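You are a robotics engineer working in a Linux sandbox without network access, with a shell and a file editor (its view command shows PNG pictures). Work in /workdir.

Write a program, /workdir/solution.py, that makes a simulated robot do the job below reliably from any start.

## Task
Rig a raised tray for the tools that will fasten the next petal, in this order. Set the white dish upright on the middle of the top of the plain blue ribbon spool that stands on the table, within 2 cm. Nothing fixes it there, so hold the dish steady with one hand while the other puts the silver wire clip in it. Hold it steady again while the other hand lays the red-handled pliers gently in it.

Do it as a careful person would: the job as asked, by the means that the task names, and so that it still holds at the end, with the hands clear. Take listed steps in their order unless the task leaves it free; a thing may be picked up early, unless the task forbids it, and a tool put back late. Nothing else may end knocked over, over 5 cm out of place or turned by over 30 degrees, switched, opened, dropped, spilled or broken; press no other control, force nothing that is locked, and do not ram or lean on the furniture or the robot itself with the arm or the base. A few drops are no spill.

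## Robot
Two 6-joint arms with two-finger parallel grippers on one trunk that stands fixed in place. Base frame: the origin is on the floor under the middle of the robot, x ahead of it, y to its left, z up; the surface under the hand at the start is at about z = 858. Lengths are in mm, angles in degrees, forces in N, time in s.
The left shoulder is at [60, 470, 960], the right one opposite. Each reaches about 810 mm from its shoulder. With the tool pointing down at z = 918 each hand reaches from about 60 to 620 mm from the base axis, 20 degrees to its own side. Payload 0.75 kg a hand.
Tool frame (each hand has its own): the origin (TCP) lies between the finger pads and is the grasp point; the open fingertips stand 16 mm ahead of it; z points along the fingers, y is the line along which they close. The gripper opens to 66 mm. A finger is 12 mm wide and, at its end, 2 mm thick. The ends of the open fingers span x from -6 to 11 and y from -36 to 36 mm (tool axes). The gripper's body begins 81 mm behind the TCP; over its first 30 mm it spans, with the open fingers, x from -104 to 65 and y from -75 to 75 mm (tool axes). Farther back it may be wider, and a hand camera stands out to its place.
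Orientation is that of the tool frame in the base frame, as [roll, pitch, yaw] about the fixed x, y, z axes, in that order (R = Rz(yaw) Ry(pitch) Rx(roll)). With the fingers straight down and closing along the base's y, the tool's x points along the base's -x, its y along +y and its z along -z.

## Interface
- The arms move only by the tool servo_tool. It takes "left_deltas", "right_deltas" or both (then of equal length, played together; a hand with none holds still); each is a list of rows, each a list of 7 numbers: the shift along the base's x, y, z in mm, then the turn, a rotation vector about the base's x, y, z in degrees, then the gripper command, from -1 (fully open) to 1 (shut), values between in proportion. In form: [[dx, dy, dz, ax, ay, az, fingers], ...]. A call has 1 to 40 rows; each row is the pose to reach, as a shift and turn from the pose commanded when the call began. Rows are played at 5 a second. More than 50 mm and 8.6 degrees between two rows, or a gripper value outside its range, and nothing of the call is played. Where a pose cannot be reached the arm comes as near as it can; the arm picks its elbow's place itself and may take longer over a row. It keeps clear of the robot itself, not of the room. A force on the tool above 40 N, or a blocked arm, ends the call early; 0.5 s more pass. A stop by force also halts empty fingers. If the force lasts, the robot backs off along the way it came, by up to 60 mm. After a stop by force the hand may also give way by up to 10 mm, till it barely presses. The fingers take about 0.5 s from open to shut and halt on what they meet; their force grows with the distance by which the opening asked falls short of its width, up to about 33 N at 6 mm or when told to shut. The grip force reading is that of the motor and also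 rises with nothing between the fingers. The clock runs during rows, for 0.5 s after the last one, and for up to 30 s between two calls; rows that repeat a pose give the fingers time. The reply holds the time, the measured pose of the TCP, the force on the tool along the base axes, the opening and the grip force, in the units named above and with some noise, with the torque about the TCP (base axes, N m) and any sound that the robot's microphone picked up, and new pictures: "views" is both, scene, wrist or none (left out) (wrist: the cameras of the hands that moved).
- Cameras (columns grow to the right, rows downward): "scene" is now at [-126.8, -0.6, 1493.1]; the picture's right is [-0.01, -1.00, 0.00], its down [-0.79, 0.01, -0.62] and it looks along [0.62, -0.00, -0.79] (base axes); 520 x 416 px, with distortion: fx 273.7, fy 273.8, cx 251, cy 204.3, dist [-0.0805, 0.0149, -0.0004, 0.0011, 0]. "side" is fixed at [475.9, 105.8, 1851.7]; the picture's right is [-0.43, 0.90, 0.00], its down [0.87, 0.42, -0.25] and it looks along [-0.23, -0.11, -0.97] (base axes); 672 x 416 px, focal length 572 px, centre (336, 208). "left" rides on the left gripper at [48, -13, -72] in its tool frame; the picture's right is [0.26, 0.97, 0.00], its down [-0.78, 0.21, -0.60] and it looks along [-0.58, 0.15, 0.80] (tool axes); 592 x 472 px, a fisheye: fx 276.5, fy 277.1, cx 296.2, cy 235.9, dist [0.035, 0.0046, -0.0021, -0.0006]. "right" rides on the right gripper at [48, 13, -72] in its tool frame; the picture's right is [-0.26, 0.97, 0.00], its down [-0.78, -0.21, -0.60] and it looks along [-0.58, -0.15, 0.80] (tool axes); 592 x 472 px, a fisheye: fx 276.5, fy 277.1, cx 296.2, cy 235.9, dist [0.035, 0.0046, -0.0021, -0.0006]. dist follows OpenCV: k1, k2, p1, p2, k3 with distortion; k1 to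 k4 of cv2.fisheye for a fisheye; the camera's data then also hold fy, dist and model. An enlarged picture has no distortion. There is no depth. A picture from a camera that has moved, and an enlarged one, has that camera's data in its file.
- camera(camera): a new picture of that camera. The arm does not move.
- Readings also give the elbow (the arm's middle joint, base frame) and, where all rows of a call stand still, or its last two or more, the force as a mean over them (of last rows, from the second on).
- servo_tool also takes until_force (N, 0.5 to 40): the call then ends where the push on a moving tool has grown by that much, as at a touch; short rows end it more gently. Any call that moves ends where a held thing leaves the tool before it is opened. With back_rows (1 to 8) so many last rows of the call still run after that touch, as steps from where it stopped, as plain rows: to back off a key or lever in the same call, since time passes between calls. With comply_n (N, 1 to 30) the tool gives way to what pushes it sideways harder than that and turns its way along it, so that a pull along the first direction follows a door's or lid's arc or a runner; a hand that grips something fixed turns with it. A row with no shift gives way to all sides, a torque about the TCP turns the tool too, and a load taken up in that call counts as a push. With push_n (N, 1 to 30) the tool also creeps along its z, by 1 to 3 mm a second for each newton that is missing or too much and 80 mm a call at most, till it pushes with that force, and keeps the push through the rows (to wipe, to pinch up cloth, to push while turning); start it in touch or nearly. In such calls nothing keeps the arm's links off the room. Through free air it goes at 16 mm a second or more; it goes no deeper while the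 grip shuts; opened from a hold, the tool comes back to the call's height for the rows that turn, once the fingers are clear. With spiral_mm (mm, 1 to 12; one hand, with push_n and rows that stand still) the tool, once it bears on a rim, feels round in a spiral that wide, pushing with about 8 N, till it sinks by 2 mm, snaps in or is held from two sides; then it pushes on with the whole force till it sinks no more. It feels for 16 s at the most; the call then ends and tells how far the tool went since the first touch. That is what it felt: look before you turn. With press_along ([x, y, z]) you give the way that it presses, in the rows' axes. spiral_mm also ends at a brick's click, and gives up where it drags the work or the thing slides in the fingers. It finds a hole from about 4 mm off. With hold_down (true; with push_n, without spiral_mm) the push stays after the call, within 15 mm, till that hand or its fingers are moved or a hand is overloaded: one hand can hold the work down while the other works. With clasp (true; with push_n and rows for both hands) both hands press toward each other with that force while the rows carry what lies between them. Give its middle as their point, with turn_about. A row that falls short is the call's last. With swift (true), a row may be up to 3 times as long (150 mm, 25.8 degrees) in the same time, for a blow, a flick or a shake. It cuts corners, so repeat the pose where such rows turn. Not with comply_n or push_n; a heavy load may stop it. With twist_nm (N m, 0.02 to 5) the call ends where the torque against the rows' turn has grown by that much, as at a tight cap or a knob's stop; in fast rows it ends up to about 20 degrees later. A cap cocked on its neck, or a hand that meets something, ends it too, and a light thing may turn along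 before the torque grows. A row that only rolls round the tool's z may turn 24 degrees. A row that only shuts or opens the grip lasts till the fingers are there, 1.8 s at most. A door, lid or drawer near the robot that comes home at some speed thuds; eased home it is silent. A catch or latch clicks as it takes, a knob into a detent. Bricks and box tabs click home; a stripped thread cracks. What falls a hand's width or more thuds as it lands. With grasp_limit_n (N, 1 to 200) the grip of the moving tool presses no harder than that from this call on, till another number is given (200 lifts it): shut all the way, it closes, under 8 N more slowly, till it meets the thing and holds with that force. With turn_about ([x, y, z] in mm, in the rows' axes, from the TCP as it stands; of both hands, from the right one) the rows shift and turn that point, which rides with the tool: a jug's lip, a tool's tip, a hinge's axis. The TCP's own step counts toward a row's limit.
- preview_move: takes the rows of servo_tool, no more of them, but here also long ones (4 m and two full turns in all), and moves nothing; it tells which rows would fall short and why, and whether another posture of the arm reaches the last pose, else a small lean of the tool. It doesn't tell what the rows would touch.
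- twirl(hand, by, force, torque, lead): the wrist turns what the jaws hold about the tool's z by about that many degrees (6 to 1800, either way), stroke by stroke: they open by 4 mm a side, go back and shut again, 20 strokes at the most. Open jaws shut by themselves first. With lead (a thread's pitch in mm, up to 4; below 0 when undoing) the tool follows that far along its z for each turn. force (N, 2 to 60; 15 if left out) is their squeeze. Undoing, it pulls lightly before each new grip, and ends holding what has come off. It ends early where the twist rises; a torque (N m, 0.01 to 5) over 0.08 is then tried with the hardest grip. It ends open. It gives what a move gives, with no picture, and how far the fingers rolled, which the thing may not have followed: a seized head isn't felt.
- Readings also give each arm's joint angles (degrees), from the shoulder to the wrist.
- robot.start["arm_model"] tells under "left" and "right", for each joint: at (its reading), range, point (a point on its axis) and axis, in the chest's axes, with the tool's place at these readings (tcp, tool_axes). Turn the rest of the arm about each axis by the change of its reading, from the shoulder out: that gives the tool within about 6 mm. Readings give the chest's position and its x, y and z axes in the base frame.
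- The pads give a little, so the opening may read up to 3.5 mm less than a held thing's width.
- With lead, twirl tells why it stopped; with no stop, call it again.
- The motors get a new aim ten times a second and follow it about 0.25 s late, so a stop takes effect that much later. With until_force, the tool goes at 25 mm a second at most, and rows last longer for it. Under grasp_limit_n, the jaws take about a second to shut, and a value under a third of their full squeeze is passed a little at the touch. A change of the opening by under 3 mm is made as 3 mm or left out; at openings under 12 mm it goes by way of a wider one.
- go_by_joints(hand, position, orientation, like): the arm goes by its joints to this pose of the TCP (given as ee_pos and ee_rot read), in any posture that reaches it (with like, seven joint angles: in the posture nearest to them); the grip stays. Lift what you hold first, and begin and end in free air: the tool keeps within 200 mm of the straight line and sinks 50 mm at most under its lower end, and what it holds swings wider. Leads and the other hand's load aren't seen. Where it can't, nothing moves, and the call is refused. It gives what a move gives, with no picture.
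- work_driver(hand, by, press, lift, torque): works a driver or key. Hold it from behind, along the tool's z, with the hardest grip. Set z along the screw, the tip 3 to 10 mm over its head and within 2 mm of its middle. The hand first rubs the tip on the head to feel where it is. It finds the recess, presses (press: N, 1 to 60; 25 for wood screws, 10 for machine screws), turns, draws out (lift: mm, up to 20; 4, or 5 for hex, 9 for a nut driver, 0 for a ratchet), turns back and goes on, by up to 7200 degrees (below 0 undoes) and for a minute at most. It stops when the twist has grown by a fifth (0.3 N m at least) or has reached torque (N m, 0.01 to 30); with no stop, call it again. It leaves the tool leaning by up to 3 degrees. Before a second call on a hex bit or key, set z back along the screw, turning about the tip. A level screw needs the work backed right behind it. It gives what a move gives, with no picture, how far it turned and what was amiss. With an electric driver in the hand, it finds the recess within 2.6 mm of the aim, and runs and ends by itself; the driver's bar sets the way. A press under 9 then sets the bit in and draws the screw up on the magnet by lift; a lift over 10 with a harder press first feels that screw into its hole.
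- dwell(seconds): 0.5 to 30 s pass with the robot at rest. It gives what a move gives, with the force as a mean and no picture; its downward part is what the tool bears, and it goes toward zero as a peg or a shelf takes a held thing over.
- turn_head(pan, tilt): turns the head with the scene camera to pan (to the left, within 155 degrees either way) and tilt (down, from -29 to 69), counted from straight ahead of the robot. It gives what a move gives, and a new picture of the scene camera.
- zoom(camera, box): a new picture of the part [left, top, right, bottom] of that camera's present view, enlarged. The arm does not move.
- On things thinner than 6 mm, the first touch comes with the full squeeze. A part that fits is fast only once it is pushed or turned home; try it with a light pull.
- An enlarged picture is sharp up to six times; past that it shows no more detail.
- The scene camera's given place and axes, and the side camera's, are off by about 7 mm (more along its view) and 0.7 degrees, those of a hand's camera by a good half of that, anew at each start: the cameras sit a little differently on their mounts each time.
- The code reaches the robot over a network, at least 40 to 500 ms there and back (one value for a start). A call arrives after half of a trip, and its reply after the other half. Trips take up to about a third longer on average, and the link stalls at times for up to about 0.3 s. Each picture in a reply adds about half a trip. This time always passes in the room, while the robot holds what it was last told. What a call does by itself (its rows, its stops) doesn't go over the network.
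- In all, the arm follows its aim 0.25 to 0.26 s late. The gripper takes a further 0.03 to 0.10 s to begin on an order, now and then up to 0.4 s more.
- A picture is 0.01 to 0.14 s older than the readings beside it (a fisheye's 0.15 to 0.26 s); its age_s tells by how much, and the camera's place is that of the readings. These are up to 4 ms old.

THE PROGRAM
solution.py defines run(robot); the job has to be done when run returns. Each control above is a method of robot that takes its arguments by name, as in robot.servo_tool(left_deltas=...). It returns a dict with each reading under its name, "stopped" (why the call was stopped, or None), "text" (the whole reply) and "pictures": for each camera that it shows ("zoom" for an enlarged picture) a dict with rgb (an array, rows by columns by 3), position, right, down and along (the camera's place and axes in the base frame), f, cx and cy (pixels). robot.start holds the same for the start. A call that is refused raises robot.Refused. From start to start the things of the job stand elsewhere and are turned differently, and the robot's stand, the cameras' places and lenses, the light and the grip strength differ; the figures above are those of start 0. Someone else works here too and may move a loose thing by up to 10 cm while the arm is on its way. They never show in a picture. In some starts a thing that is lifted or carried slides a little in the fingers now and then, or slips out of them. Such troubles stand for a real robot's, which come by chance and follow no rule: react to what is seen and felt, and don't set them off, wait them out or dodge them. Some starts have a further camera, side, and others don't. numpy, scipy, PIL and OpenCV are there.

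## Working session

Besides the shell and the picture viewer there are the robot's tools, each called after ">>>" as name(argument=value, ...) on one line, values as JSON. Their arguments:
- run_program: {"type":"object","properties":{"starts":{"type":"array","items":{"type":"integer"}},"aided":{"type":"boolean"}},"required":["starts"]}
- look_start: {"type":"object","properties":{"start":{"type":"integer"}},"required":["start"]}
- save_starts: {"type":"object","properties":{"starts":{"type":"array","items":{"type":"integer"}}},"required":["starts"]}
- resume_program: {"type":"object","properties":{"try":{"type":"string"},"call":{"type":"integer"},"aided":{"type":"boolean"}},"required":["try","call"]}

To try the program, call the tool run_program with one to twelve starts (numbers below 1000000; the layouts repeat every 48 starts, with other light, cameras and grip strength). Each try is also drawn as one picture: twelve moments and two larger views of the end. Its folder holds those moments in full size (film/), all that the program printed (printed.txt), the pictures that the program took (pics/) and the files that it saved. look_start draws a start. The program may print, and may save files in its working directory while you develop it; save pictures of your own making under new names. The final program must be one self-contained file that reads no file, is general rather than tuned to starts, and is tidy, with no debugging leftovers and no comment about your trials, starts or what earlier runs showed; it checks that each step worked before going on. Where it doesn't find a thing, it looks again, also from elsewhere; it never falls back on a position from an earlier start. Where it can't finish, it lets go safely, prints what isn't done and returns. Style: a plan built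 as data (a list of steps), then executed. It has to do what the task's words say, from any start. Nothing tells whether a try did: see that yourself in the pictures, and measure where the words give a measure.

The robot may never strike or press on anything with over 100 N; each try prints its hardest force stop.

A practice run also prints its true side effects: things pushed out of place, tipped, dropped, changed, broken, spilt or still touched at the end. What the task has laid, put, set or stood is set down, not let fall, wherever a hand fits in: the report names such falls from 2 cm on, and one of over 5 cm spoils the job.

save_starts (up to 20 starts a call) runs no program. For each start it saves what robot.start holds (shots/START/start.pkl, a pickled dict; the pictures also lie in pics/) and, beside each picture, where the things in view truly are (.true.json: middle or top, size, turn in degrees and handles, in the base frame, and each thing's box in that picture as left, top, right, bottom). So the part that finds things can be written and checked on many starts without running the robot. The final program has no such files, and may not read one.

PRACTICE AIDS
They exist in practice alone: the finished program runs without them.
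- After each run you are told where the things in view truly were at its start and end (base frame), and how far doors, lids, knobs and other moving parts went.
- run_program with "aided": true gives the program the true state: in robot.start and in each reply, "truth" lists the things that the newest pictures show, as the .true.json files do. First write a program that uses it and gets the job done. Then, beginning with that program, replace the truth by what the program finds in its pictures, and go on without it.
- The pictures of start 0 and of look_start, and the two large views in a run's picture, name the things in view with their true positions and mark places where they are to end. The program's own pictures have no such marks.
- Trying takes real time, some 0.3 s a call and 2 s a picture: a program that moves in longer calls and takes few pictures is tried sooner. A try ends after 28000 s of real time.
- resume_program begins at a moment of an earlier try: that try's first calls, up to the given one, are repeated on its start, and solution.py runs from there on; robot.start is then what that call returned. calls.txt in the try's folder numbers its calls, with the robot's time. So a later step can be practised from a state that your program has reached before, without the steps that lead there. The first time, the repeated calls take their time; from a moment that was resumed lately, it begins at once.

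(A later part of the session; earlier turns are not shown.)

```bash
cd /workdir; cat src/60_plan.py src/70_room.py
```

```text
# ----------------------------------------------------------------------------
# Choosing hands and poses by reach and room
# ----------------------------------------------------------------------------
WALL_LEAN, WALL_GRIP_RADIUS, WALL_GRIP_DEPTH, DISH_OPENING = 24.0, 53.5, 3.0, 28.0
DISH_BALLS = np.vstack([np.c_[heading(np.arange(0.0, 360.0, 15.0)) * r + UP * z, np.full(24, size)]
                        for r, z, size in ((53.0, 31.0, 2.5), (46.0, 17.0, 3.0), (30.0, 3.0, 3.0))])

Tool = namedtuple("Tool", "name find half_height grip_at openings widths release balls rest side_leans rolls")
CLIP = Tool(
    name="clip", find=find_clip, half_height=CLIP_HALF_HEIGHT, grip_at=0.0,
    openings=(40.0, 22.0), widths=(2.5, 18.0), release=20.0,
    balls=np.array([(x, 0, 0, 6) for x in (-26, -13, 0, 13, 26)], float),
    rest=upright(UP * (DISH_FLOOR + CLIP_HALF_HEIGHT)), side_leans=(0, -10, 10, -20, 20), rolls=(0, -12, 12, -24, 24))
PLIERS = Tool(
    name="pliers", find=find_pliers, half_height=PLIERS_HALF_HEIGHT, grip_at=PLIERS_NECK,
    openings=(64.0,), widths=(24.0, 50.0), release=52.0,
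    balls=np.array([(x, side * y, 0, r) for side in (-1, 1) for x, y, r in (
        (33, 6, 4), (16, 6, 5), (-10, 14, 7), (-28, 13, 7), (-42, 23, 8), (-54, 30, 8), (-66, 31, 7), (-78, 31, 6),
        (-45, 16, 7), (-58, 21, 7), (-70, 21, 7), (-81, 19, 6))], float),
    rest=Pose(np.array([4.0, 0.0, 22.5]), turn([0.0, 17.5, 0.0])), side_leans=(0,), rolls=(0, -10, 10))

Pinch = namedtuple("Pinch", "toward flip slant")  # azimuth on the rim; which finger is inside; lean along the rim
PINCHES = [Pinch(*p) for p in product(np.arange(0.0, 360.0, 12.0), (False, True), (0.0, -18.0, 18.0, 35.0))]
Move = namedtuple("Move", "merit arm grip goal pinch")  # an arm takes a thing by a grip to a goal
NO_MOVE = Move(-np.inf, None, None, None, None)


def comfort(margin, enough):
    """Merit of a margin: zero when there is enough of it, falling ever faster below that."""
    return -10.0 * (np.maximum(enough - np.asarray(margin), 0.0) / enough) ** 2


def best_of(moves):
    return max(moves, key=lambda move: move.merit, default=NO_MOVE)


def dish_grip(pinch):
    """The gripper's pose in the dish's frame when it pinches the wall."""
    axes = tool_axes(pinch.toward + (-90.0 if pinch.flip else 90.0), WALL_LEAN - 0.11 * pinch.slant, pinch.toward)
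    rim = heading(pinch.toward) * WALL_GRIP_RADIUS + UP * DISH_HEIGHT - PAD_MIDDLE * axes[:, 0]
    return (Pose(rim, axes).backed(-10.0) @ turned([0.0, pinch.slant, 0.0])).backed(10.0 - WALL_GRIP_DEPTH)


def fingertip_height(pose, opening):
    corners = [(x, side * (opening / 2 + 1.5), FINGERTIP) for x in (-0.5, 9.5) for side in (-1.0, 1.0)]
    return float(pose.apply(corners)[:, 2].min())


def tool_grip(tool, flip, lean, side_lean):
    """The gripper's pose in a lying tool's frame, with the fingertips down at its underside."""
    pose = turned([side_lean, lean, 0.0]) @ Pose(np.zeros(3), tool_axes(180.0 * flip))
    pose = pose.shifted([tool.grip_at, 0.0, 0.0] - PAD_MIDDLE * pose.R[:, 0])
    return pose.backed((fingertip_height(pose, tool.openings[-1]) + tool.half_height) / pose.R[2, 2])


def lowest(balls):
    return float((balls[:, 2] - balls[:, 3]).min())


def raised(arm, pose, rise):
    """The pose `rise` mm higher, leant toward the shoulder as far as reach demands."""
    height = lowest(arm.shape(pose)) + rise
    axis = heading(azimuth(arm.shoulder - pose.p) + 90.0)
    tried = []
    for lean in (0.0, 5.0, 10.0, 16.0, 24.0, 32.0):
        leant = Pose(pose.p, turn(axis * lean) @ pose.R)
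        tried.append(leant.shifted(UP * (height - lowest(arm.shape(leant)))))
        if arm.ease(tried[-1]) > 4.0:
            return tried[-1]
    return max(tried, key=arm.ease)


def rest_pose(arm):
    return Pose(np.array([270.0, 430.0 * arm.side, TABLE + 230.0]), TOOL_DOWN)


def gap_to_spool(balls, spool):
    return gap_to_pillar(balls, spool.p, SPOOL_RADIUS, TABLE + SPOOL_HEIGHT)


def gap_to_dish(balls, dish):
    return gap_to_pillar(balls, dish.p, DISH_RADIUS, dish.p[2] + DISH_HEIGHT)


def gap_to_table(balls):
    """Height over the table, where things of some height may stand outside the work area."""
    outside = np.any(np.abs(balls[:, :2] - WORK_MIDDLE[:2]) > WORK_HALF, axis=1) & (balls[:, 0] > WORK_MIDDLE[0] - 100.0)
    return float((balls[:, 2] - balls[:, 3] - TABLE - 50.0 * outside).min())


def pinch_merit(arm, dish, pinch, spool=None):
    """How well an arm can pinch the dish there; `spool` is given where it stands beside the dish."""
    pose = dish @ dish_grip(pinch)
    ease = min(arm.ease(pose), arm.ease(pose.backed(40.0)))
    if ease < 0.0:
        return -np.inf
    merit = comfort(ease, 20.0) + comfort(ease, 70.0) / 20.0 - 0.5 * pinch.flip - ((pinch.slant - 8.0) / 25.0) ** 2
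    if spool is not None:
        balls = arm.balls(pose, DISH_OPENING)
        merit += 3.0 * comfort(min(gap_to_spool(balls, spool), gap_to_table(balls[2 * len(FINGER_BALLS):])), 25.0)
    return float(merit)


def plan_dish(arms, dish, spool):
    """The best way to take the dish (`pinch`) and to stand it on the spool (`goal`, turned to suit the arm)."""
    top = spool.shifted(UP * SPOOL_HEIGHT)
    beside = spool if dish.p[2] < TABLE + SPOOL_HEIGHT / 2 else None
    moves = []
    for arm, (flip, slant) in product(arms, sorted({pinch[1:] for pinch in PINCHES})):
        pinches = [pinch for pinch in PINCHES if pinch[1:] == (flip, slant)]
        takes = [pinch_merit(arm, dish, pinch, beside) for pinch in pinches]
        sets = [pinch_merit(arm, top, pinch) for pinch in pinches]
        for (take, first), (put, last) in product(zip(takes, pinches), zip(sets, pinches)):
            swing = wrap(last.toward - first.toward)
            merit = take + put - abs(swing) / 200.0 - level_distance(arm.shoulder, dish.p) / 200.0
            moves.append(Move(merit, arm, None, swing, first))
    best = best_of(moves)
    if best.merit == -np.inf:
        return NO_MOVE
    return best._replace(grip=dish_grip(best.pinch), goal=upright(top.p, best.goal))


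class ToolPlanner:
    """Finds how one arm can pick a tool off the table and lay it in the dish while the other holds that."""

    def __init__(self, arms, tool, spool, dish):
        self.arms, self.tool, self.spool, self.dish = arms, tool, spool, dish
        self.grips = list(product((False, True), np.arange(-42.0, 43.0, 7.0), tool.side_leans))
        self.holds, self.lays = {}, {}

    def holds_of(self, arm):
        """The pinches within an arm's reach: their merits, the pinches, and the arm's balls in each."""
        if arm not in self.holds:
            rated = [(pinch_merit(arm, self.dish, pinch), pinch) for pinch in PINCHES]
            rated = [(merit, pinch) for merit, pinch in rated if merit > -np.inf]
            balls = [arm.balls(self.dish @ dish_grip(pinch), 8.0) for _, pinch in rated]
            self.holds[arm] = np.array([merit for merit, _ in rated]), [pinch for _, pinch in rated], np.array(balls)
        return self.holds[arm]

    def pick_merit(self, arm, grip, lying):
        pose = lying @ tool_grip(self.tool, *grip)
        ease = min(arm.ease(pose), arm.ease(pose.shifted(UP * 35.0)))
        if ease < 0.0:
            return -np.inf
        low, high = (arm.balls(pose.shifted(UP * rise), self.tool.openings[0]) for rise in (0.0, 35.0))
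        balls = np.vstack([low, high])
        gap = min(gap_to_spool(balls, self.spool), gap_to_dish(balls, self.dish),
                  gap_to_table(low[2 * len(FINGER_BALLS):]) - 8.0)
        if gap < 2.0:
            return -np.inf
        return float(comfort(ease, 16.0) + comfort(gap, 20.0) - (grip[1] / 35.0) ** 2 - (grip[2] / 12.0) ** 2)

    def lay(self, arm, grip):
        """The best way to lay the tool in the dish from this grip."""
        if (arm, grip) not in self.lays:
            self.lays[arm, grip] = self.search_lay(arm, tool_grip(self.tool, *grip))
        return self.lays[arm, grip]

    def search_lay(self, arm, grip):
        merits, pinches, holding = self.holds_of(arm.other)
        dish_balls = place_balls(self.dish, DISH_BALLS)
        best = NO_MOVE

        def gaps(balls):
            flat = holding.reshape(-1, 4)
            each = (cdist(flat[:, :3], balls[:, :3]) - balls[:, 3]).min(1) - flat[:, 3]
            return each.reshape(len(holding), -1).min(1)

        for roll, yaw in product(self.tool.rolls if pinches else (), np.arange(0.0, 360.0, 12.0)):
            goal = upright(self.dish.p, yaw) @ self.tool.rest @ turned([roll, 0.0, 0.0])
            pose = goal @ grip
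            ease = min(arm.ease(pose), arm.ease(pose.shifted(UP * 20.0)))
            merit = comfort(ease, 20.0) - (roll / 15.0) ** 2
            if ease < 0.0 or merit <= best.merit:
                continue
            balls = arm.balls(pose, self.tool.release)
            merit += comfort(gap_between(balls[np.r_[3:9, 12:len(balls)]], dish_balls) + 2.0, 8.0)
            room, load_room = gaps(balls), gaps(place_balls(goal, self.tool.balls))
            totals = merit + merits + comfort(room, 35.0) + comfort(load_room, 16.0)
            totals[(room < 6.0) | (load_room < 3.0)] = -np.inf
            if totals.max() > best.merit:
                best = Move(float(totals.max()), arm, grip, goal, pinches[np.argmax(totals)])
        return best

    def picks(self, lying):
        rated = [(self.pick_merit(arm, grip, lying), arm, grip) for arm, grip in product(self.arms, self.grips)]
        return sorted((pick for pick in rated if pick[0] > -np.inf), key=lambda pick: -pick[0])

    def direct(self, lying):
        """The best way from where the tool lies into the dish."""
        best = NO_MOVE
        for merit, arm, grip in self.picks(lying):
            if merit > best.merit:
                lay = self.lay(arm, grip)
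                best = best_of([best, lay._replace(merit=merit + lay.merit)])
        return best

    def detour(self, lying, spots):
        """The best way to put the tool down on one of these spots, so that it can then go into the dish."""
        plain = [pair for pair in product(self.arms, self.grips) if pair[1][2] == 0]
        good = sorted(plain, key=lambda pair: -self.lay(*pair).merit)[:6]
        places = []
        for spot, yaw in product(spots, np.arange(0.0, 360.0, 20.0)):
            place = on_table(spot, yaw, self.tool.half_height) @ upright([-self.tool.grip_at, 0.0, 0.0])
            merit = max(self.pick_merit(*pair, place) + self.lay(*pair).merit for pair in good)
            places.append((merit - level_distance(place.p, lying.p) / 400.0, place))
        best = NO_MOVE
        picks = self.picks(lying)
        for (merit, place), (pick_merit, arm, grip) in product(sorted(places, key=lambda p: -p[0]), picks[:12]):
            if merit + 0.5 * pick_merit > best.merit:
                total = merit + 0.5 * (pick_merit + self.pick_merit(arm, grip, place))
                best = best_of([best, Move(total, arm, tool_grip(self.tool, *grip), place, None)])
        return best


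# ----------------------------------------------------------------------------
# The room: where things are, and ways between them
# ----------------------------------------------------------------------------
ROOM_WANTED = np.array([18.0, 28.0, 35.0, 0.0])  # to the table, to spool and dish, to the other arm, to the reach's end
HEAD_LOOKS = (  # pan, tilt, and the middles of the close-ups
    (0.0, 50.0, [(405.0, y) for y in (-290.0, 0.0, 290.0)]),
    (18.0, 44.0, [(x, y) for x in (300.0, 520.0) for y in (120.0, 380.0)]),
    (-18.0, 44.0, [(x, y) for x in (300.0, 520.0) for y in (-120.0, -380.0)]))
HAND_LOOKS = ((330.0, 280.0), (500.0, 280.0), (500.0, 100.0), (350.0, 60.0))  # of the left hand; the right mirrors them


def pillar_points(foot, radius, height):
    ring = heading(np.arange(0.0, 360.0, 15.0)) * radius
    return foot.apply(np.vstack([ring + UP * z for z in np.linspace(0.0, height, 3)]))


def bare_spots(views):
    """Places on the table with nothing in sight within a tool's length."""
    plane = Map(views, upright(WORK_MIDDLE), WORK_HALF, 3.0)
    ground = cv2.medianBlur(np.clip(plane.rgb, 0, 255).astype(np.uint8), 41).astype(np.float32)
    odd = np.abs(plane.rgb - ground).mean(-1) > 0.35 * (ground.mean(-1) + 25.0)
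    odd &= cv2.dilate(redness(plane.rgb), np.ones((31, 31), np.uint8)) < 0.6
    disc = cv2.getStructuringElement(cv2.MORPH_ELLIPSE, (51, 51))
    bare = cv2.filter2D((plane.seen & ~odd).astype(np.float32), -1, disc / disc.sum(), borderType=cv2.BORDER_CONSTANT) > 0.97
    return plane.points[::14, ::14][bare[::14, ::14]]


class Room:
    """What is known of the things, the head that looks for them, and safe ways for the arms."""

    def __init__(self, link, arms):
        self.link, self.arms = link, arms
        self.spool = self.dish = None
        self.head_picture = None
        self.head_shift = np.zeros(3)
        self.overview = []

    @property
    def stacked(self):
        return self.dish is not None and self.dish.p[2] > TABLE + SPOOL_HEIGHT / 2

    def hulls(self):
        """Points around the spool and the dish, as far as they are known."""
        things = ((self.spool, SPOOL_RADIUS, SPOOL_HEIGHT), (self.dish, DISH_RADIUS, DISH_HEIGHT))
        return [pillar_points(foot, radius + 4.0, height + 3.0) for foot, radius, height in things if foot]

    def aim_head(self, pan, tilt):
        self.head_picture = self.link.call("turn_head", pan=pan, tilt=tilt)["pictures"]["scene"]

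    def close_up(self, point, half):
        """An enlarged view of the head's camera, `half` mm to each side of a point."""
        wide = View(self.head_picture, upright(self.head_shift))
        size = half / wide.pixel_size(point) * np.array([1.0, 0.8])
        middle = np.clip(wide.project(point), size, wide.free.shape[::-1] - size)
        box = [int(edge) for edge in np.r_[middle - size, middle + size]]
        view = View(self.link.call("zoom", camera="scene", box=box)["pictures"]["zoom"], upright(self.head_shift))
        for arm in self.arms:
            view.hide(arm.shape() + [0, 0, 0, 8.0])
        return view

    def head_look(self, pan, tilt, middles):
        self.aim_head(pan, tilt)
        return [self.close_up(on_table(middle).p, 195.0) for middle in middles]

    def vantages(self):
        """Views of the table: first the head's overview, then from elsewhere."""
        yield self.overview
        for look in HEAD_LOOKS[1:]:
            views = self.head_look(*look)
            self.aim_head(*HEAD_LOOKS[0][:2])
            yield views
        for arm in self.arms:
            for x, y in HAND_LOOKS:
                middle = np.array([x, y * arm.side, TABLE + 165.0])
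                away = azimuth(middle - arm.shoulder)
                self.travel(arm, raised(arm, Pose(middle, tool_axes(away, 10.0, away + 180.0)), 0.0))
                yield [arm.look()]
            self.travel(arm, rest_pose(arm))

    def search(self, name, find):
        """Look for a thing from one vantage after the other."""
        for views in self.vantages():
            found = find(views)
            if found is not None:
                self.withdraw()
                return found
        raise Trouble(f"the {name} is nowhere to be seen")

    def level_head(self, view, spool):
        """Slide the head's camera along its line of sight till the spool that it sees stands on the table."""
        ray = spool.p - view.pose.p
        shift = ray * (TABLE - spool.p[2]) / ray[2]
        self.head_shift = self.head_shift + shift
        for other in self.overview:
            other.pose = other.pose.shifted(shift)
        return on_table(spool.p + shift)

    def spot_spool(self):
        """Look closely for the bare spool near where it was. Returns whether it is there."""
        view = self.close_up(self.spool.p + UP * SPOOL_HEIGHT / 2, 150.0)
        spool = find_bare_spool([view], self.spool, 170.0)
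        if spool is not None:
            self.spool = on_table(onto_level(view, spool.p, TABLE))
        return spool is not None

    def spot_stack(self):
        """Look for the dish on top of the spool. Returns whether it is there."""
        top = self.spool.shifted(UP * SPOOL_HEIGHT)
        dish = find_dish(self.overview, top, 170.0)
        if dish is None or abs(dish.p[2] - top.p[2]) > 16.0:
            return False
        view = self.close_up(dish.p, 110.0)
        dish = fit_outline(view, dish, dish_outline)[0]
        middle = onto_level(view, dish.apply(UP * DISH_HEIGHT), top.p[2] + DISH_HEIGHT)
        spool = find_covered_spool(view, on_table(middle), 45.0)
        if spool is None:
            return False
        self.spool = on_table(onto_level(view, spool.apply(UP * SPOOL_HEIGHT / 2), TABLE + SPOOL_HEIGHT / 2))
        self.dish = Pose(middle - dish.R[:, 2] * DISH_HEIGHT, dish.R if dish.tilt > 8.0 else np.eye(3))
        return True

    def survey(self):
        """Clear the head's view and find the spool and the dish."""
        self.withdraw()
        self.overview = self.head_look(*HEAD_LOOKS[0])
        if self.spool is not None and self.spot_stack():
            return
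        whole = upright(WORK_MIDDLE), WORK_HALF + SPOOL_HEIGHT
        spool = find_bare_spool(self.overview, *whole)
        if spool is not None and self.spool is None:
            self.spool = self.level_head(most_central(self.overview, spool.p), spool)
        else:
            self.spool = on_table((spool or self.search("spool", lambda views: find_bare_spool(views, *whole))).p)
        self.dish = None
        hulls = self.hulls()
        dish = self.search("dish", lambda views: find_dish([view.without(hulls) for view in views], *whole))
        self.dish = on_table(dish.p)

    def find_on_table(self, tool, views):
        """A tool that lies on the table, or None. The pliers' steel is not to be taken for the clip."""
        whole = upright(WORK_MIDDLE), WORK_HALF
        views = [view.without(self.hulls()) for view in views]
        pliers = find_pliers(views, *whole)
        if tool is PLIERS:
            return pliers
        hulls = [pliers.apply(list(product((-95.0, PLIERS_NOSE + 8.0), (-24.0, 24.0), (-8.0, 8.0))))] if pliers else []
        return find_clip([view.without(hulls) for view in views], *whole)

    def margins(self, arm, pose, other):
        balls = arm.shape(pose)
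        gaps = [gap_to_spool(balls, self.spool)] if self.spool else []
        gaps += [gap_to_dish(balls, self.dish)] if self.dish else []
        return np.array([gap_to_table(balls), min(gaps, default=np.inf), gap_between(balls, other), arm.ease(pose)])

    def routes(self, arm, goal):
        """Lists of stops on the way to a goal, the lowest and shortest first."""
        def at_least(pose, height):
            rise = TABLE + height - lowest(arm.shape(pose))
            return raised(arm, pose, rise) if rise > 3.0 else pose

        start = arm.pose
        first, last = arm.unfold(start), arm.unfold(goal)
        floor = lowest(arm.shape(start))
        yield [goal]
        for height in (45.0, 95.0, 130.0, 165.0, 210.0):
            for share in (0.8, 0.65, 0.5, 0.35, 0.2) if arm.load and floor < TABLE + 60.0 else ():
                climb = arm.fold(first + share * (last - first))
                climb = climb.shifted(UP * (floor - lowest(arm.shape(climb))))
                yield [climb, at_least(climb, height), at_least(goal, height), goal]
            yield [at_least(start, height), at_least(goal, height), goal]
        yield [at_least(start, 150.0), rest_pose(arm), at_least(goal, 150.0), goal]

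    def travel(self, arm, goal):
        """Take an arm to a pose, clear of the table, the things and the other arm."""
        other = arm.other.shape()
        needed = np.min([ROOM_WANTED, self.margins(arm, arm.pose, other), self.margins(arm, goal, other)], 0) - 3.0
        best, least = None, 10.0
        for stops in self.routes(arm, goal):
            legs = [(a, b) for a, b in zip([arm.pose] + stops, stops) if np.abs(a.way_to(b)).max() > 2.0]
            poses = [pose for leg in legs for pose in arm.path(*leg, 30.0)] + [goal]
            shortfall = np.max([needed - self.margins(arm, pose, other) for pose in poses])
            if shortfall < least - 1.0:
                best, least = legs, shortfall
            if least <= 1.0:
                break
        if best is None:
            raise Trouble(f"the {arm.name} arm finds no clear way")
        for _, stop in best:
            arm.move(stop, 18.0 if arm.load else 28.0)

    def withdraw(self):
        """Both arms to their places of rest, the one farther from the spool first."""
        middle = self.spool.p if self.spool else WORK_MIDDLE
        for arm in sorted(self.arms, key=lambda arm: -np.linalg.norm(arm.pose.p - middle)):
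            if np.linalg.norm(arm.pose.p - rest_pose(arm).p) > 25.0:
                self.travel(arm, rest_pose(arm))
```

```bash
cd /workdir; cat src/80_job.py src/dev_common.py build.sh
```

```text
# ----------------------------------------------------------------------------
# The steps of the job
# ----------------------------------------------------------------------------
CENTRED_WITHIN = 13.0
PLIERS_SQUEEZE = 16.5


class Job:
    def __init__(self, robot):
        self.link = Link(robot)
        self.arms = left, right = Arm(self.link, "left"), Arm(self.link, "right")
        left.other, right.other = right, left
        self.room = Room(self.link, self.arms)
        self.offered = set()  # tools that have been brought over the dish
        self.detours = {CLIP.name: 0, PLIERS.name: 0}
        self.lying = self.move = None

    # -- What is done --------------------------------------------------------
    def dish_is_set(self):
        room = self.room
        return room.stacked and room.dish.tilt < 8.0 and level_distance(room.dish.p, room.spool.p) < CENTRED_WITHIN

    def is_in_dish(self, tool):
        room = self.room
        if tool.name not in self.offered or not room.stacked:
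            return False
        view = room.close_up(room.dish.p + UP * 20.0, 110.0)
        if shows_pliers_in(view, room.dish):
            return tool is PLIERS or room.find_on_table(CLIP, room.overview) is None
        return tool is CLIP and shows_clip_in(view, room.dish)

    # -- Gauging the hands ---------------------------------------------------
    def gauge_hands(self):
        """Learn how each hand and its camera truly stand, from two looks at the spool."""
        room = self.room
        for arm in [arm for arm in self.arms if not arm.gauged and not room.stacked]:
            toward = azimuth(arm.shoulder - room.spool.p)
            middle = Pose(room.spool.p + UP * SPOOL_HEIGHT, tool_axes(toward + 180.0, 30.0, toward)).backed(105.0)
            arm.set_opening(FULL_OPENING)
            hands, views = [], []
            for aside in (-40.0, 40.0):
                room.travel(arm, raised(arm, middle.shifted(heading(toward + 90.0) * aside * arm.side), 0.0))
                hands.append(arm.pose)
                views.append(arm.look())
            change = arm.gauge_camera(views)
            for hand, view in zip(hands, views):
                view.pose = view.pose.shifted(hand.R @ change)
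            first, last = (find_bare_spool([view], room.spool, 90.0) for view in views)
            if first is None or last is None:
                raise Trouble(f"the {arm.name} hand does not see the spool")
            if max(level_distance(first.p, last.p), level_distance(last.p, room.spool.p) / 4.0) > 12.0:
                raise Trouble("the spool is not where it was")
            step = hands[1].p - hands[0].p
            arm.correct(last, room.spool, wrap(azimuth(step) - azimuth(step + first.p - last.p)))
            room.travel(arm, rest_pose(arm))
            before = room.spool
            if not room.spot_spool() or level_distance(before.p, room.spool.p) > 5.0:
                raise Trouble("the spool is not where it was")
            arm.gauged = True

    # -- The dish ------------------------------------------------------------
    def sight_dish(self, arm, view):
        """Bring an arm's idea of where the standing dish is in line with its camera."""
        room = self.room
        seen = find_dish([view], room.dish, 95.0)
        if seen is None or level_distance(seen.p, room.dish.p) > 30.0:
            raise Trouble("the dish is not where it was")
        if not room.stacked:
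            room.dish = on_table(seen.p)
        arm.correct(seen, room.dish)

    def pinch_dish(self, arm, pinch):
        room, grip = self.room, dish_grip(pinch)
        arm.set_opening(DISH_OPENING)
        room.travel(arm, raised(arm, (room.dish @ grip).backed(45.0), 22.0))
        self.sight_dish(arm, arm.look())
        arm.move((room.dish @ grip).backed(34.0), 10.0)
        self.sight_dish(arm, arm.look())
        pose = room.dish @ grip
        arm.way_out = pose.backed(42.0)
        arm.move(pose.backed(24.0), 6.0)
        arm.settle(pose.backed(24.0), 2.0, 2)
        arm.move(pose, 5.0)
        arm.shut()
        if not 0.7 < arm.opening < 9.0:
            raise Trouble(f"the {arm.name} hand missed the wall of the dish")

    def dish_in_hand(self, arm, view):
        """Check that the dish is still held, and see how it sits in the fingers."""
        expected = arm.pose @ arm.load.pose
        seen = follow_dish(view, expected, 5.0)
        if arm.opening < 0.7 or not shows_china(view, seen or expected):
            raise Trouble("the dish is not in the fingers")
        arm.load = arm.load._replace(pose=arm.pose.inverse() @ (seen or expected))

    def take_dish(self):
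        room = self.room
        self.move = move = plan_dish(self.arms, room.dish, room.spool)
        if move.arm is None:
            raise Trouble("the dish is out of reach")
        arm = move.arm
        self.pinch_dish(arm, move.pinch)
        arm.load, room.dish = Load(move.grip.inverse(), DISH_BALLS, arm.pose), None
        arm.move(raised(arm, arm.pose, 26.0), 8.0)
        self.dish_in_hand(arm, arm.look())

    def set_dish(self):
        room, arm = self.room, self.move.arm

        def hand_pose(rise):
            top = on_table(room.spool.p, self.move.goal.yaw, SPOOL_HEIGHT + rise)
            return top @ arm.load.pose.inverse()

        for _ in range(3):
            room.travel(arm, raised(arm, hand_pose(0.0), 22.0))
            view = arm.look()
            self.dish_in_hand(arm, view)
            seen = find_covered_spool(view, room.spool, 45.0)
            if seen is not None and level_distance(seen.p, room.spool.p) < 25.0:
                break
            room.travel(arm, raised(arm, arm.load.home, 26.0))
            if not room.spot_spool():
                raise Trouble("the spool is not where it was")
        else:
            raise Trouble("the spool is not under the dish")
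        arm.correct(upright(seen.p), room.spool)
        arm.move(hand_pose(12.0), 6.0)
        arm.settle(hand_pose(12.0), 2.0, 2)
        view = arm.look()
        self.dish_in_hand(arm, view)
        seen = find_covered_spool(view, room.spool, 20.0)
        if seen is None:
            raise Trouble("the spool is not under the dish")
        arm.correct(upright(seen.p), room.spool)
        arm.move(hand_pose(7.0), 4.0)
        if not arm.touch_down(22.0):
            raise Trouble("the spool does not take the dish")
        arm.load, room.dish = None, room.spool.shifted(UP * SPOOL_HEIGHT)
        arm.way_out = arm.pose.backed(42.0)

    def hold_dish(self):
        """The free hand takes hold of the dish, once the hand with the tool is out of its way."""
        room, arm = self.room, self.move.arm
        hold = room.dish @ dish_grip(self.move.pinch)
        needs = np.vstack([arm.other.balls(pose) for pose in (hold, raised(arm.other, hold.backed(45.0), 60.0))])
        outward = unit((rest_pose(arm).p - arm.pose.p) * [1.0, 1.0, 0.0])
        for distance in np.arange(0.0, 260.0, 40.0):
            waiting = arm.pose.shifted(outward * distance)
            if gap_between(arm.shape(waiting), needs) > 50.0:
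                break
        room.travel(arm, waiting)
        self.pinch_dish(arm.other, self.move.pinch)

    def release_dish(self):
        for arm in self.arms:
            if arm.way_out is not None and arm.load is None:
                arm.open_gently(20.0)
                arm.move(arm.way_out, 6.0)
                arm.way_out = None

    # -- The tools -----------------------------------------------------------
    def choose_way(self, tool):
        """Find the tool and settle on a way into the dish, first putting it down more handily if need be."""
        room = self.room
        self.lying = room.search(tool.name, partial(room.find_on_table, tool))
        planner = ToolPlanner(self.arms, tool, room.spool, room.dish)
        self.move = planner.direct(self.lying)
        if self.move.merit < -7.0 and self.detours[tool.name] < 3:
            views = [view.without(room.hulls()) for view in room.overview]
            detour = planner.detour(self.lying, bare_spots(views))
            if detour.merit > self.move.merit + 3.0:
                self.move = detour
                self.take_tool(tool)
                self.put_down(detour.arm, detour.goal @ detour.arm.load.pose.inverse())
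                self.detours[tool.name] += 1
                room.survey()
                return self.choose_way(tool)
        if self.move.arm is None:
            raise Trouble(f"no hand can take the {tool.name} to the dish")

    def sight_tool(self, arm, tool):
        """See from close by where the tool lies."""
        expected = self.lying
        seen = tool.find([arm.look().without(self.room.hulls())], on_table(expected.p), 95.0)
        if seen is not None and tool is CLIP and abs(wrap(seen.yaw - expected.yaw)) > 90.0:
            seen = seen @ turned(UP * 180.0)
        if seen is None or level_distance(seen.p, expected.p) > 30.0 or abs(wrap(seen.yaw - expected.yaw)) > 22.0:
            raise Trouble(f"the {tool.name} is not where it was")
        arm.true_shift = arm.true_shift + UP * (TABLE + tool.half_height - seen.p[2])
        self.lying = on_table(seen.p, seen.yaw, tool.half_height)

    def touch_table(self, arm, pose):
        """Bring the fingertips down to the table, under a pose of the hand."""
        pose = pose.shifted(UP * (TABLE - fingertip_height(pose, arm.opening)))
        arm.move(pose.shifted(UP * 11.0), 6.0)
        if not arm.touch_down(28.0):
            raise Trouble(f"the {arm.name} hand does not feel the table")
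        arm.true_shift = arm.true_shift + UP * np.clip(pose.p[2] - arm.pose.p[2], -8.0, 14.0)

    def take_tool(self, tool):
        room, arm, grip = self.room, self.move.arm, self.move.grip
        arm.set_opening(tool.openings[0])
        room.travel(arm, raised(arm, self.lying @ grip, 65.0))
        self.sight_tool(arm, tool)
        for _ in range(3):
            arm.move((self.lying @ grip).shifted(UP * 30.0), 10.0)
            self.sight_tool(arm, tool)
            arm.way_out = (self.lying @ grip).shifted(UP * 32.0)
            self.touch_table(arm, self.lying @ grip)
            self.sight_tool(arm, tool)
            miss = (self.lying.inverse() @ arm.pose).way_to(grip)
            if abs(miss[0]) < 5.0 and abs(miss[1]) < 7.0 and abs(miss[2]) < 7.0 and abs(miss[5]) < 9.0:
                break
        else:
            raise Trouble(f"the fingers do not get round the {tool.name}")
        for opening in tool.openings[1:]:
            arm.set_opening(opening)
            arm.touch_down(12.0)
        arm.shut()
        if not tool.widths[0] < arm.opening < tool.widths[1]:
            raise Trouble(f"the {arm.name} hand missed the {tool.name}")
        in_hand = arm.pose.inverse() @ self.lying
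        in_hand = Pose(in_hand.p - in_hand.R[:, 1] * (in_hand.p[1] / in_hand.R[1, 1]) * 0.8, grip.R.T)
        arm.load, arm.way_out = Load(in_hand, tool.balls, arm.pose), None
        arm.move(raised(arm, arm.pose, 32.0), 8.0)
        self.tool_in_hand(arm, tool, arm.look())

    def tool_in_hand(self, arm, tool, view):
        """Check that the tool is still held, and see how the pliers sit in the fingers."""
        if not tool.widths[0] < arm.opening < tool.widths[1]:
            raise Trouble(f"the {tool.name} is not in the fingers")
        if tool is PLIERS:
            seen, match = fit_pliers(view, arm.pose @ arm.load.pose, [6.0, 6.0, 6.0, 4.0, 4.0, 4.0], PLIERS_SQUEEZE)
            if match > 0.7:
                arm.load = arm.load._replace(pose=arm.pose.inverse() @ seen)

    def lay_tool(self, tool):
        room, arm, goal = self.room, self.move.arm, self.move.goal
        clear = room.dish.p[2] + DISH_HEIGHT - lowest(place_balls(goal, tool.balls))

        def hand_pose():
            return goal @ arm.load.pose.inverse()

        self.offered.add(tool.name)
        room.travel(arm, raised(arm, hand_pose(), clear + 22.0))
        view = arm.look()
        self.tool_in_hand(arm, tool, view)
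        view.hide(arm.shape()[len(arm.balls()):] + [0, 0, 0, 3.0])
        seen = follow_dish(view, room.dish, 2.0)
        if seen is not None:
            arm.correct(upright(seen.p), room.dish)
        arm.way_out = raised(arm, hand_pose(), clear + 15.0)
        arm.move(raised(arm, hand_pose(), clear + 4.0), 6.0)
        arm.move(hand_pose().shifted(UP * 12.0), 5.0)
        arm.touch_down(24.0)
        arm.load = None
        arm.open_gently(max(tool.release, arm.opening + 10.0))
        arm.move(arm.way_out, 6.0)
        arm.way_out = None
        room.travel(arm, rest_pose(arm))

    def put_down(self, arm, pose):
        """Set what the hand carries down at a pose of the hand, and let go of it."""
        self.room.travel(arm, raised(arm, pose, 28.0))
        arm.move(pose.shifted(UP * 12.0), 6.0)
        arm.touch_down(30.0)
        arm.load = None
        arm.open_gently(min(arm.opening + 22.0, FULL_OPENING))
        arm.move(raised(arm, arm.pose.backed(10.0), 30.0), 8.0)
        arm.way_out = None

    def let_go_safely(self):
        """After trouble: put back what is still carried, then free both hands, the one at the dish last."""
        for arm in sorted(self.arms, key=lambda arm: (arm.load is None, arm.opening < 9.0)):
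            try:
                if arm.load and arm.opening > 0.7:
                    if arm.way_out is not None:
                        arm.move(arm.way_out, 6.0)
                    self.put_down(arm, arm.load.home)
                elif arm.load:
                    arm.load = None
                    arm.move(raised(arm, arm.pose, 40.0), 8.0)
                elif arm.way_out is not None:
                    if arm.opening > 0.7:
                        arm.open_gently(min(arm.opening + 17.0, FULL_OPENING) if arm.grip > 0.9 else arm.opening)
                    arm.move(arm.way_out, 6.0)
                arm.way_out = None
            except Trouble as trouble:
                print(f"While letting go: {trouble}.")


# ----------------------------------------------------------------------------
# The plan
# ----------------------------------------------------------------------------
Stage = namedtuple("Stage", "aim is_done steps")
PLAN = [
    Stage("the dish stands on the middle of the spool", Job.dish_is_set, [
        Job.gauge_hands,
        Job.take_dish,
        Job.set_dish,
        Job.release_dish]),
    Stage("the clip is in the dish", partial(Job.is_in_dish, tool=CLIP), [
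        partial(Job.choose_way, tool=CLIP),
        partial(Job.take_tool, tool=CLIP),
        Job.hold_dish,
        partial(Job.lay_tool, tool=CLIP),
        Job.release_dish]),
    Stage("the pliers lie in the dish", partial(Job.is_in_dish, tool=PLIERS), [
        partial(Job.choose_way, tool=PLIERS),
        partial(Job.take_tool, tool=PLIERS),
        Job.hold_dish,
        partial(Job.lay_tool, tool=PLIERS),
        Job.release_dish]),
]
ROUNDS = 14


def run(robot):
    """Look what is done, work through the first stage that is not, and so on till all are."""
    job = Job(robot)
    to_do = PLAN
    for rounds_left in range(ROUNDS, -1, -1):
        try:
            job.room.survey()
            to_do = list(dropwhile(lambda stage: stage.is_done(job), PLAN))
            if not to_do or not rounds_left:
                break
            for step in to_do[0].steps:
                step(job)
        except Trouble as trouble:
            print(f"Trouble: {trouble}.")
            job.let_go_safely()
    for stage in to_do:
        print(f"Not done: {stage.aim}.")
    if not to_do:
        print("Done: the dish stands on the spool with the clip and the pliers in it.")


# ---- development instrumentation ----
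import pickle, time, traceback
np.set_printoptions(linewidth=200,suppress=True,precision=1)
_out=open('dev.txt','w'); _L=[None]; _N=[0]; LOG=[]; CALLS=[]; ZOOMS=[]; _T={}
def say(*a):
    print('%3d %5.0f'%(_N[0],_L[0].readings.get('time_s',0) if _L[0] else 0),*a,file=_out); _out.flush()
NAMES={'sprinkle dish':'dish','spare plain ribbon spool':'spool','wire clip':'clip','needle nose pliers':'pliers'}
def fmt(x):
    if isinstance(x,Move): return 'None' if x.arm is None else f'Move({x.merit:.1f} {x.arm.name} z={x.grip.R[:,2].round(2).tolist()} f{int(x.grip.R[0,0]>0)} goal={fmt(x.goal)} {x.pinch and [float(v) for v in x.pinch]})'
    if isinstance(x,Pose): return f'<{x.p} y{x.yaw:.0f} t{x.tilt:.1f}>'
    if isinstance(x,Arm): return x.name
    if isinstance(x,Tool): return x.name
    if isinstance(x,tuple): return '('+', '.join(fmt(v) for v in x)+')'
    if isinstance(x,(float,np.floating)): return f'{x:.2f}'
    if isinstance(x,(View,list)) or callable(x): return '.'
    return str(x)
_call=Link.call
def call(self,control,**k):
    _L[0]=self; _N[0]+=1
    r=_call(self,control,**k)
    if control=='servo_tool': CALLS.append((_N[0],k,{a:b for a,b in r.items() if a not in ('pictures','truth','text')},dict(_T)))
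    if r.get('stopped'): say('STOPPED',r['stopped'],[r.get(k) for k in ('left_ft_force','right_ft_force')])
    for t in r.get('truth') or []:
        n=NAMES.get(t['name'])
        if n:
            v=(tuple(t['centre']),t['yaw'],t['tilt'])
            if _T.get(n)!=v: _T[n]=v; say('      TRUE',n,*v)
    if 'sound' in r.get('text','').lower() or 'thud' in r.get('text','').lower(): say('SOUND',[l for l in r['text'].split('\n') if 'sound' in l.lower() or 'thud' in l.lower()])
    if _F[0] is not None and control=='servo_tool': a=_F[0]; _F[1].append((a.pose.p.copy(),a.reading('ft_force')[2]))
    return r
Link.call=call
_F=[None,[]]
_feel=Arm.touch_down
def feel(self,limit,**k):
    _F[0]=self; _F[1]=[(self.pose.p.copy(),self.reading('ft_force')[2])]
    try: r=_feel(self,limit,**k)
    finally:
        _F[0]=None; p0=_F[1][0][0]
        say('    feel',self.name,'lim %.1f'%limit,'drift',(self.pose.p-p0)[:2],' '.join('%.1f/%.0f'%(p0[2]-p[2],f) for p,f in _F[1]))
    say('    ->',r); return r
Arm.touch_down=feel
_move=Arm.move
def move(self,goal,stride=25.):
    d=self.pose.way_to(goal); _move(self,goal,stride); e=goal.way_to(self.pose)
    say('    move',self.name,'by %.0f/%.0f'%(np.linalg.norm(d[:3]),np.linalg.norm(d[3:])),'to',goal.p,'err',e[:3],'%.1f'%np.linalg.norm(e[3:]),'ease %.0f'%self.ease(goal),'w',self.opening)
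Arm.move=move
_corr=Arm.correct
def corr(self,seen,true,swing=0.):
    _corr(self,seen,true,swing); say('    correct',self.name,'seen-true',seen.p-true.p,'tilt %.1f'%seen.tilt,'now',self.true_shift,turn_vector(self.true_turn))
Arm.correct=corr
_look=Arm.look
def look(self):
    v=_look(self); LOG.append((_N[0],self.name,tuple(v.pose),np.packbits(v.free>0),tuple(self.pose),self.opening)); say('    look',self.name,fmt(self.pose),'w',self.opening); return v
Arm.look=look
def _wrap(owner,name,enter=False,args=False):
    f=getattr(owner,name) if not isinstance(owner,dict) else owner[name]
    def g(*a,**k):
        if enter: say('>',name,*[fmt(x) for x in a[1:]],*[fmt(x) for x in k.values()])
        t=time.time(); r=f(*a,**k)
        if not enter or r is not None: say('   ',name,*([fmt(x) for x in a[1:]] if args else []),'=',fmt(r),'(%.1fs)'%(time.time()-t) if time.time()-t>2 else '')
        return r
    if isinstance(owner,dict): owner[name]=g
    else: setattr(owner,name,g)
    return f,g
_sub={}
for n in 'finger_offset follow_dish find_bare_spool find_dish find_covered_spool fit_pliers find_clip shows_clip_in shows_pliers_in plan_dish'.split(): f,g=_wrap(globals(),n); _sub[f]=g
_fo=fit_outline
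def fit_outline(*a,**k):
    r=_fo(*a,**k); say('      outline',fmt(r)); return r
_bm=matches
def matches(plane,image,cover,*a):
    r=_bm(plane,image,cover,*a); say('      match',*[fmt(x)+('/%.2f'%clip_likeness(plane,image,x[0]) if cover is wire_cover else '') for x in r[:3]]); return r
_cu=Room.close_up
def close_up(self,*a):
    v=_cu(self,*a); ZOOMS.append((_N[0],tuple(v.pose),np.packbits(v.free>0),dict(_T))); return v
Room.close_up=close_up
_st=Job.sight_tool
def sight_tool(self,arm,tool):
    _st(self,arm,tool); say('    sight',fmt(self.lying),'shift',arm.true_shift,'miss',(self.lying.inverse()@arm.pose).way_to(self.move.grip))
Job.sight_tool=sight_tool
_shut=Arm.shut
def shut(self):
    p=self.pose; _shut(self); say('    shut',self.name,self.opening,'moved',p.way_to(self.pose)[:3],'force',self.reading('ft_force'))
Arm.shut=shut
_dih=Job.dish_in_hand
def dih(self,arm,view):
    _dih(self,arm,view); p=self.move.pinch; fr=upright([0,0,0],p.toward); rel=fr.inverse()@self.move.grip@arm.load.pose@fr
    say('    inhand',[float(v) for v in p],'centre',rel.apply([0,0,33])-[0,0,33],'tilt',turn_between(UP,rel.R[:,2])[:2])
Job.dish_in_hand=dih
for n in ('direct','detour'): _wrap(ToolPlanner,n)
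for n in 'gauge_hands take_dish set_dish hold_dish release_dish choose_way take_tool lay_tool put_down let_go_safely pinch_dish'.split(): f,g=_wrap(Job,n,True); _sub[f]=g
_sv=Room.survey
def survey(self):
    say('> survey'); _sv(self); say('  spool',fmt(self.spool),'dish',fmt(self.dish),'off %.1f'%level_distance(self.spool.p,self.dish.p),'head',self.head_shift)
Room.survey=survey
for st in PLAN:
    st.steps[:]=[partial(_sub[s.func],**s.keywords) if isinstance(s,partial) else _sub.get(s,s) for s in st.steps]
_print=print
def print(*a,**k):
    _print(*a,**k)
    if 'file' not in k: say('PRINT',*a)
_run=run
def run(robot):
    try: _run(robot)
    except Exception: say(traceback.format_exc()); _print(traceback.format_exc()[-300:])
    finally: pickle.dump(dict(looks=LOG,calls=CALLS,zooms=ZOOMS),open('log.pkl','wb'))
#!/bin/bash
cd /workdir
if [ "$1" = final ]; then cat src/[1-9]*.py > solution.py; else cat src/[1-9]*.py src/dev_common.py $1 > solution.py; fi
python3 -c "compile(open('solution.py').read(),'s','exec')" && wc -l solution.py
```

```bash
cd /workdir; sed -i 's/widths=(24.0, 50.0)/widths=(32.0, 50.0)/' src/60_plan.py; ./build.sh
```

```text
1674 solution.py
```

>>> run_program(starts=[0,22], aided=true)

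```text
start 0: the program ran to its end; ended at 1258 s after 502 calls; force stops 0; side effects: pliers is still touched; picture: runs/013_start0/film.png
truly, at the start (base frame, mm): sprinkle dish middle [377.0, -199.0, 875.0], turned -129.0 degrees; spare plain ribbon spool middle [367.0, 39.0, 892.0], turned -179.0 degrees; wire clip middle [250.0, 215.0, 863.0], turned 33.0 degrees; needle nose pliers middle [367.0, 313.0, 864.0], turned 98.0 degrees; wire clip jaw middle [258.0, 210.0, 863.0], turned to -0.0 degrees (shut 0.0, open 30.0); pliers handle middle [408.0, 309.0, 864.0], turned to -0.0 degrees (shut 0.0, open 17.0); left mouse button middle [647.0, 405.0, 884.0], slid to -0.0 (shut 0.0, open 1.0); right mouse button middle [644.0, 433.0, 884.0], slid to -0.0 (shut 0.0, open 1.0)
truly, at the end (base frame, mm): sprinkle dish middle [374.0, 41.0, 943.0], turned -129.0 degrees; spare plain ribbon spool middle [367.0, 39.0, 892.0], turned -179.0 degrees; wire clip middle [366.0, 56.0, 938.0], turned 18.0 degrees; needle nose pliers middle [169.0, 181.0, 840.0], turned -146.0 degrees; pliers handle middle [195.0, 155.0, 858.0], turned to -0.0 degrees (shut 0.0, open 17.0); wire clip jaw middle [372.0, 50.0, 938.0], turned to -0.0 degrees (shut 0.0, open 30.0); red hat mesh square middle [630.0, -544.0, 885.0], its own corners [[497.0, -505.0, 921.0], [501.0, -586.0, 936.0], [763.0, -578.0, 939.0], [759.0, -491.0, 922.0]], 54% lying open
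truly, parts that move: wire clip jaw turns from 0 (shut) to 30 (open) degrees: -0 at the start, -0 to -0 on the way, -0 at the end; pliers handle turns from 0 (shut) to 17 (open) degrees: -0 at the start, -0 to 17 on the way, -0 at the end; left mouse button slides from 0 (shut) to 1 (open) mm: -0 at the start, -0 to -0 on the way, -0 at the end; right mouse button slides from 0 (shut) to 1 (open) mm: -0 at the start, -0 to -0 on the way, -0 at the end; scroll wheel turns from 0 (shut) to 360 (open) degrees: 0 at the start, 0 to 0 on the way, 0 at the end
Trouble: the dish is not where it was.
Trouble: the spool is not under the dish.
Trouble: the dish is not where it was.
Trouble: the fingers do not get round the pliers.
Trouble: the fingers do not get round the pliers.
Trouble: the fingers do not get round the pliers.
Trouble: the fingers do not get round the pliers.
Trouble: the fingers do not get round the pliers.
Trouble: the fingers do not get round the pliers.
Trouble: the pliers is nowhere to be seen.
Trouble: the pliers is nowhere to be seen.
Not done: the pliers lie in the dish.

start 22: the program ran to its end; ended at 350 s after 135 calls; force stops 0; side effects: none; picture: runs/013_start22/film.png
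truly, at the start (base frame, mm): sprinkle dish middle [333.0, -215.0, 875.0], turned -179.0 degrees; spare plain ribbon spool middle [424.0, 99.0, 892.0], turned -175.0 degrees; wire clip middle [318.0, 15.0, 863.0], turned 95.0 degrees; needle nose pliers middle [379.0, 301.0, 864.0], turned 97.0 degrees; wire clip jaw middle [325.0, 20.0, 863.0], turned to -0.0 degrees (shut 0.0, open 30.0); pliers handle middle [420.0, 297.0, 864.0], turned to -0.0 degrees (shut 0.0, open 17.0); left mouse button middle [647.0, 355.0, 884.0], slid to -0.0 (shut 0.0, open 1.0); right mouse button middle [644.0, 383.0, 884.0], slid to -0.0 (shut 0.0, open 1.0)
truly, at the end (base frame, mm): sprinkle dish middle [426.0, 99.0, 943.0], turned 168.0 degrees; spare plain ribbon spool middle [424.0, 98.0, 892.0], turned -175.0 degrees; wire clip middle [421.0, 95.0, 938.0], turned 57.0 degrees; needle nose pliers middle [443.0, 108.0, 959.0], turned -131.0 degrees; pliers handle middle [417.0, 140.0, 964.0], turned to -0.0 degrees (shut 0.0, open 17.0); wire clip jaw middle [429.0, 94.0, 938.0], turned to -0.0 degrees (shut 0.0, open 30.0); blue tub lid middle [600.0, 625.0, 916.0], turned -82.0 degrees
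truly, parts that move: wire clip jaw turns from 0 (shut) to 30 (open) degrees: -0 at the start, -0 to -0 on the way, -0 at the end; pliers handle turns from 0 (shut) to 17 (open) degrees: -0 at the start, -0 to 17 on the way, -0 at the end; left mouse button slides from 0 (shut) to 1 (open) mm: -0 at the start, -0 to -0 on the way, -0 at the end; right mouse button slides from 0 (shut) to 1 (open) mm: -0 at the start, -0 to -0 on the way, -0 at the end; scroll wheel turns from 0 (shut) to 360 (open) degrees: 0 at the start, 0 to 0 on the way, 0 at the end
Done: the dish stands on the spool with the clip and the pliers in it.
```

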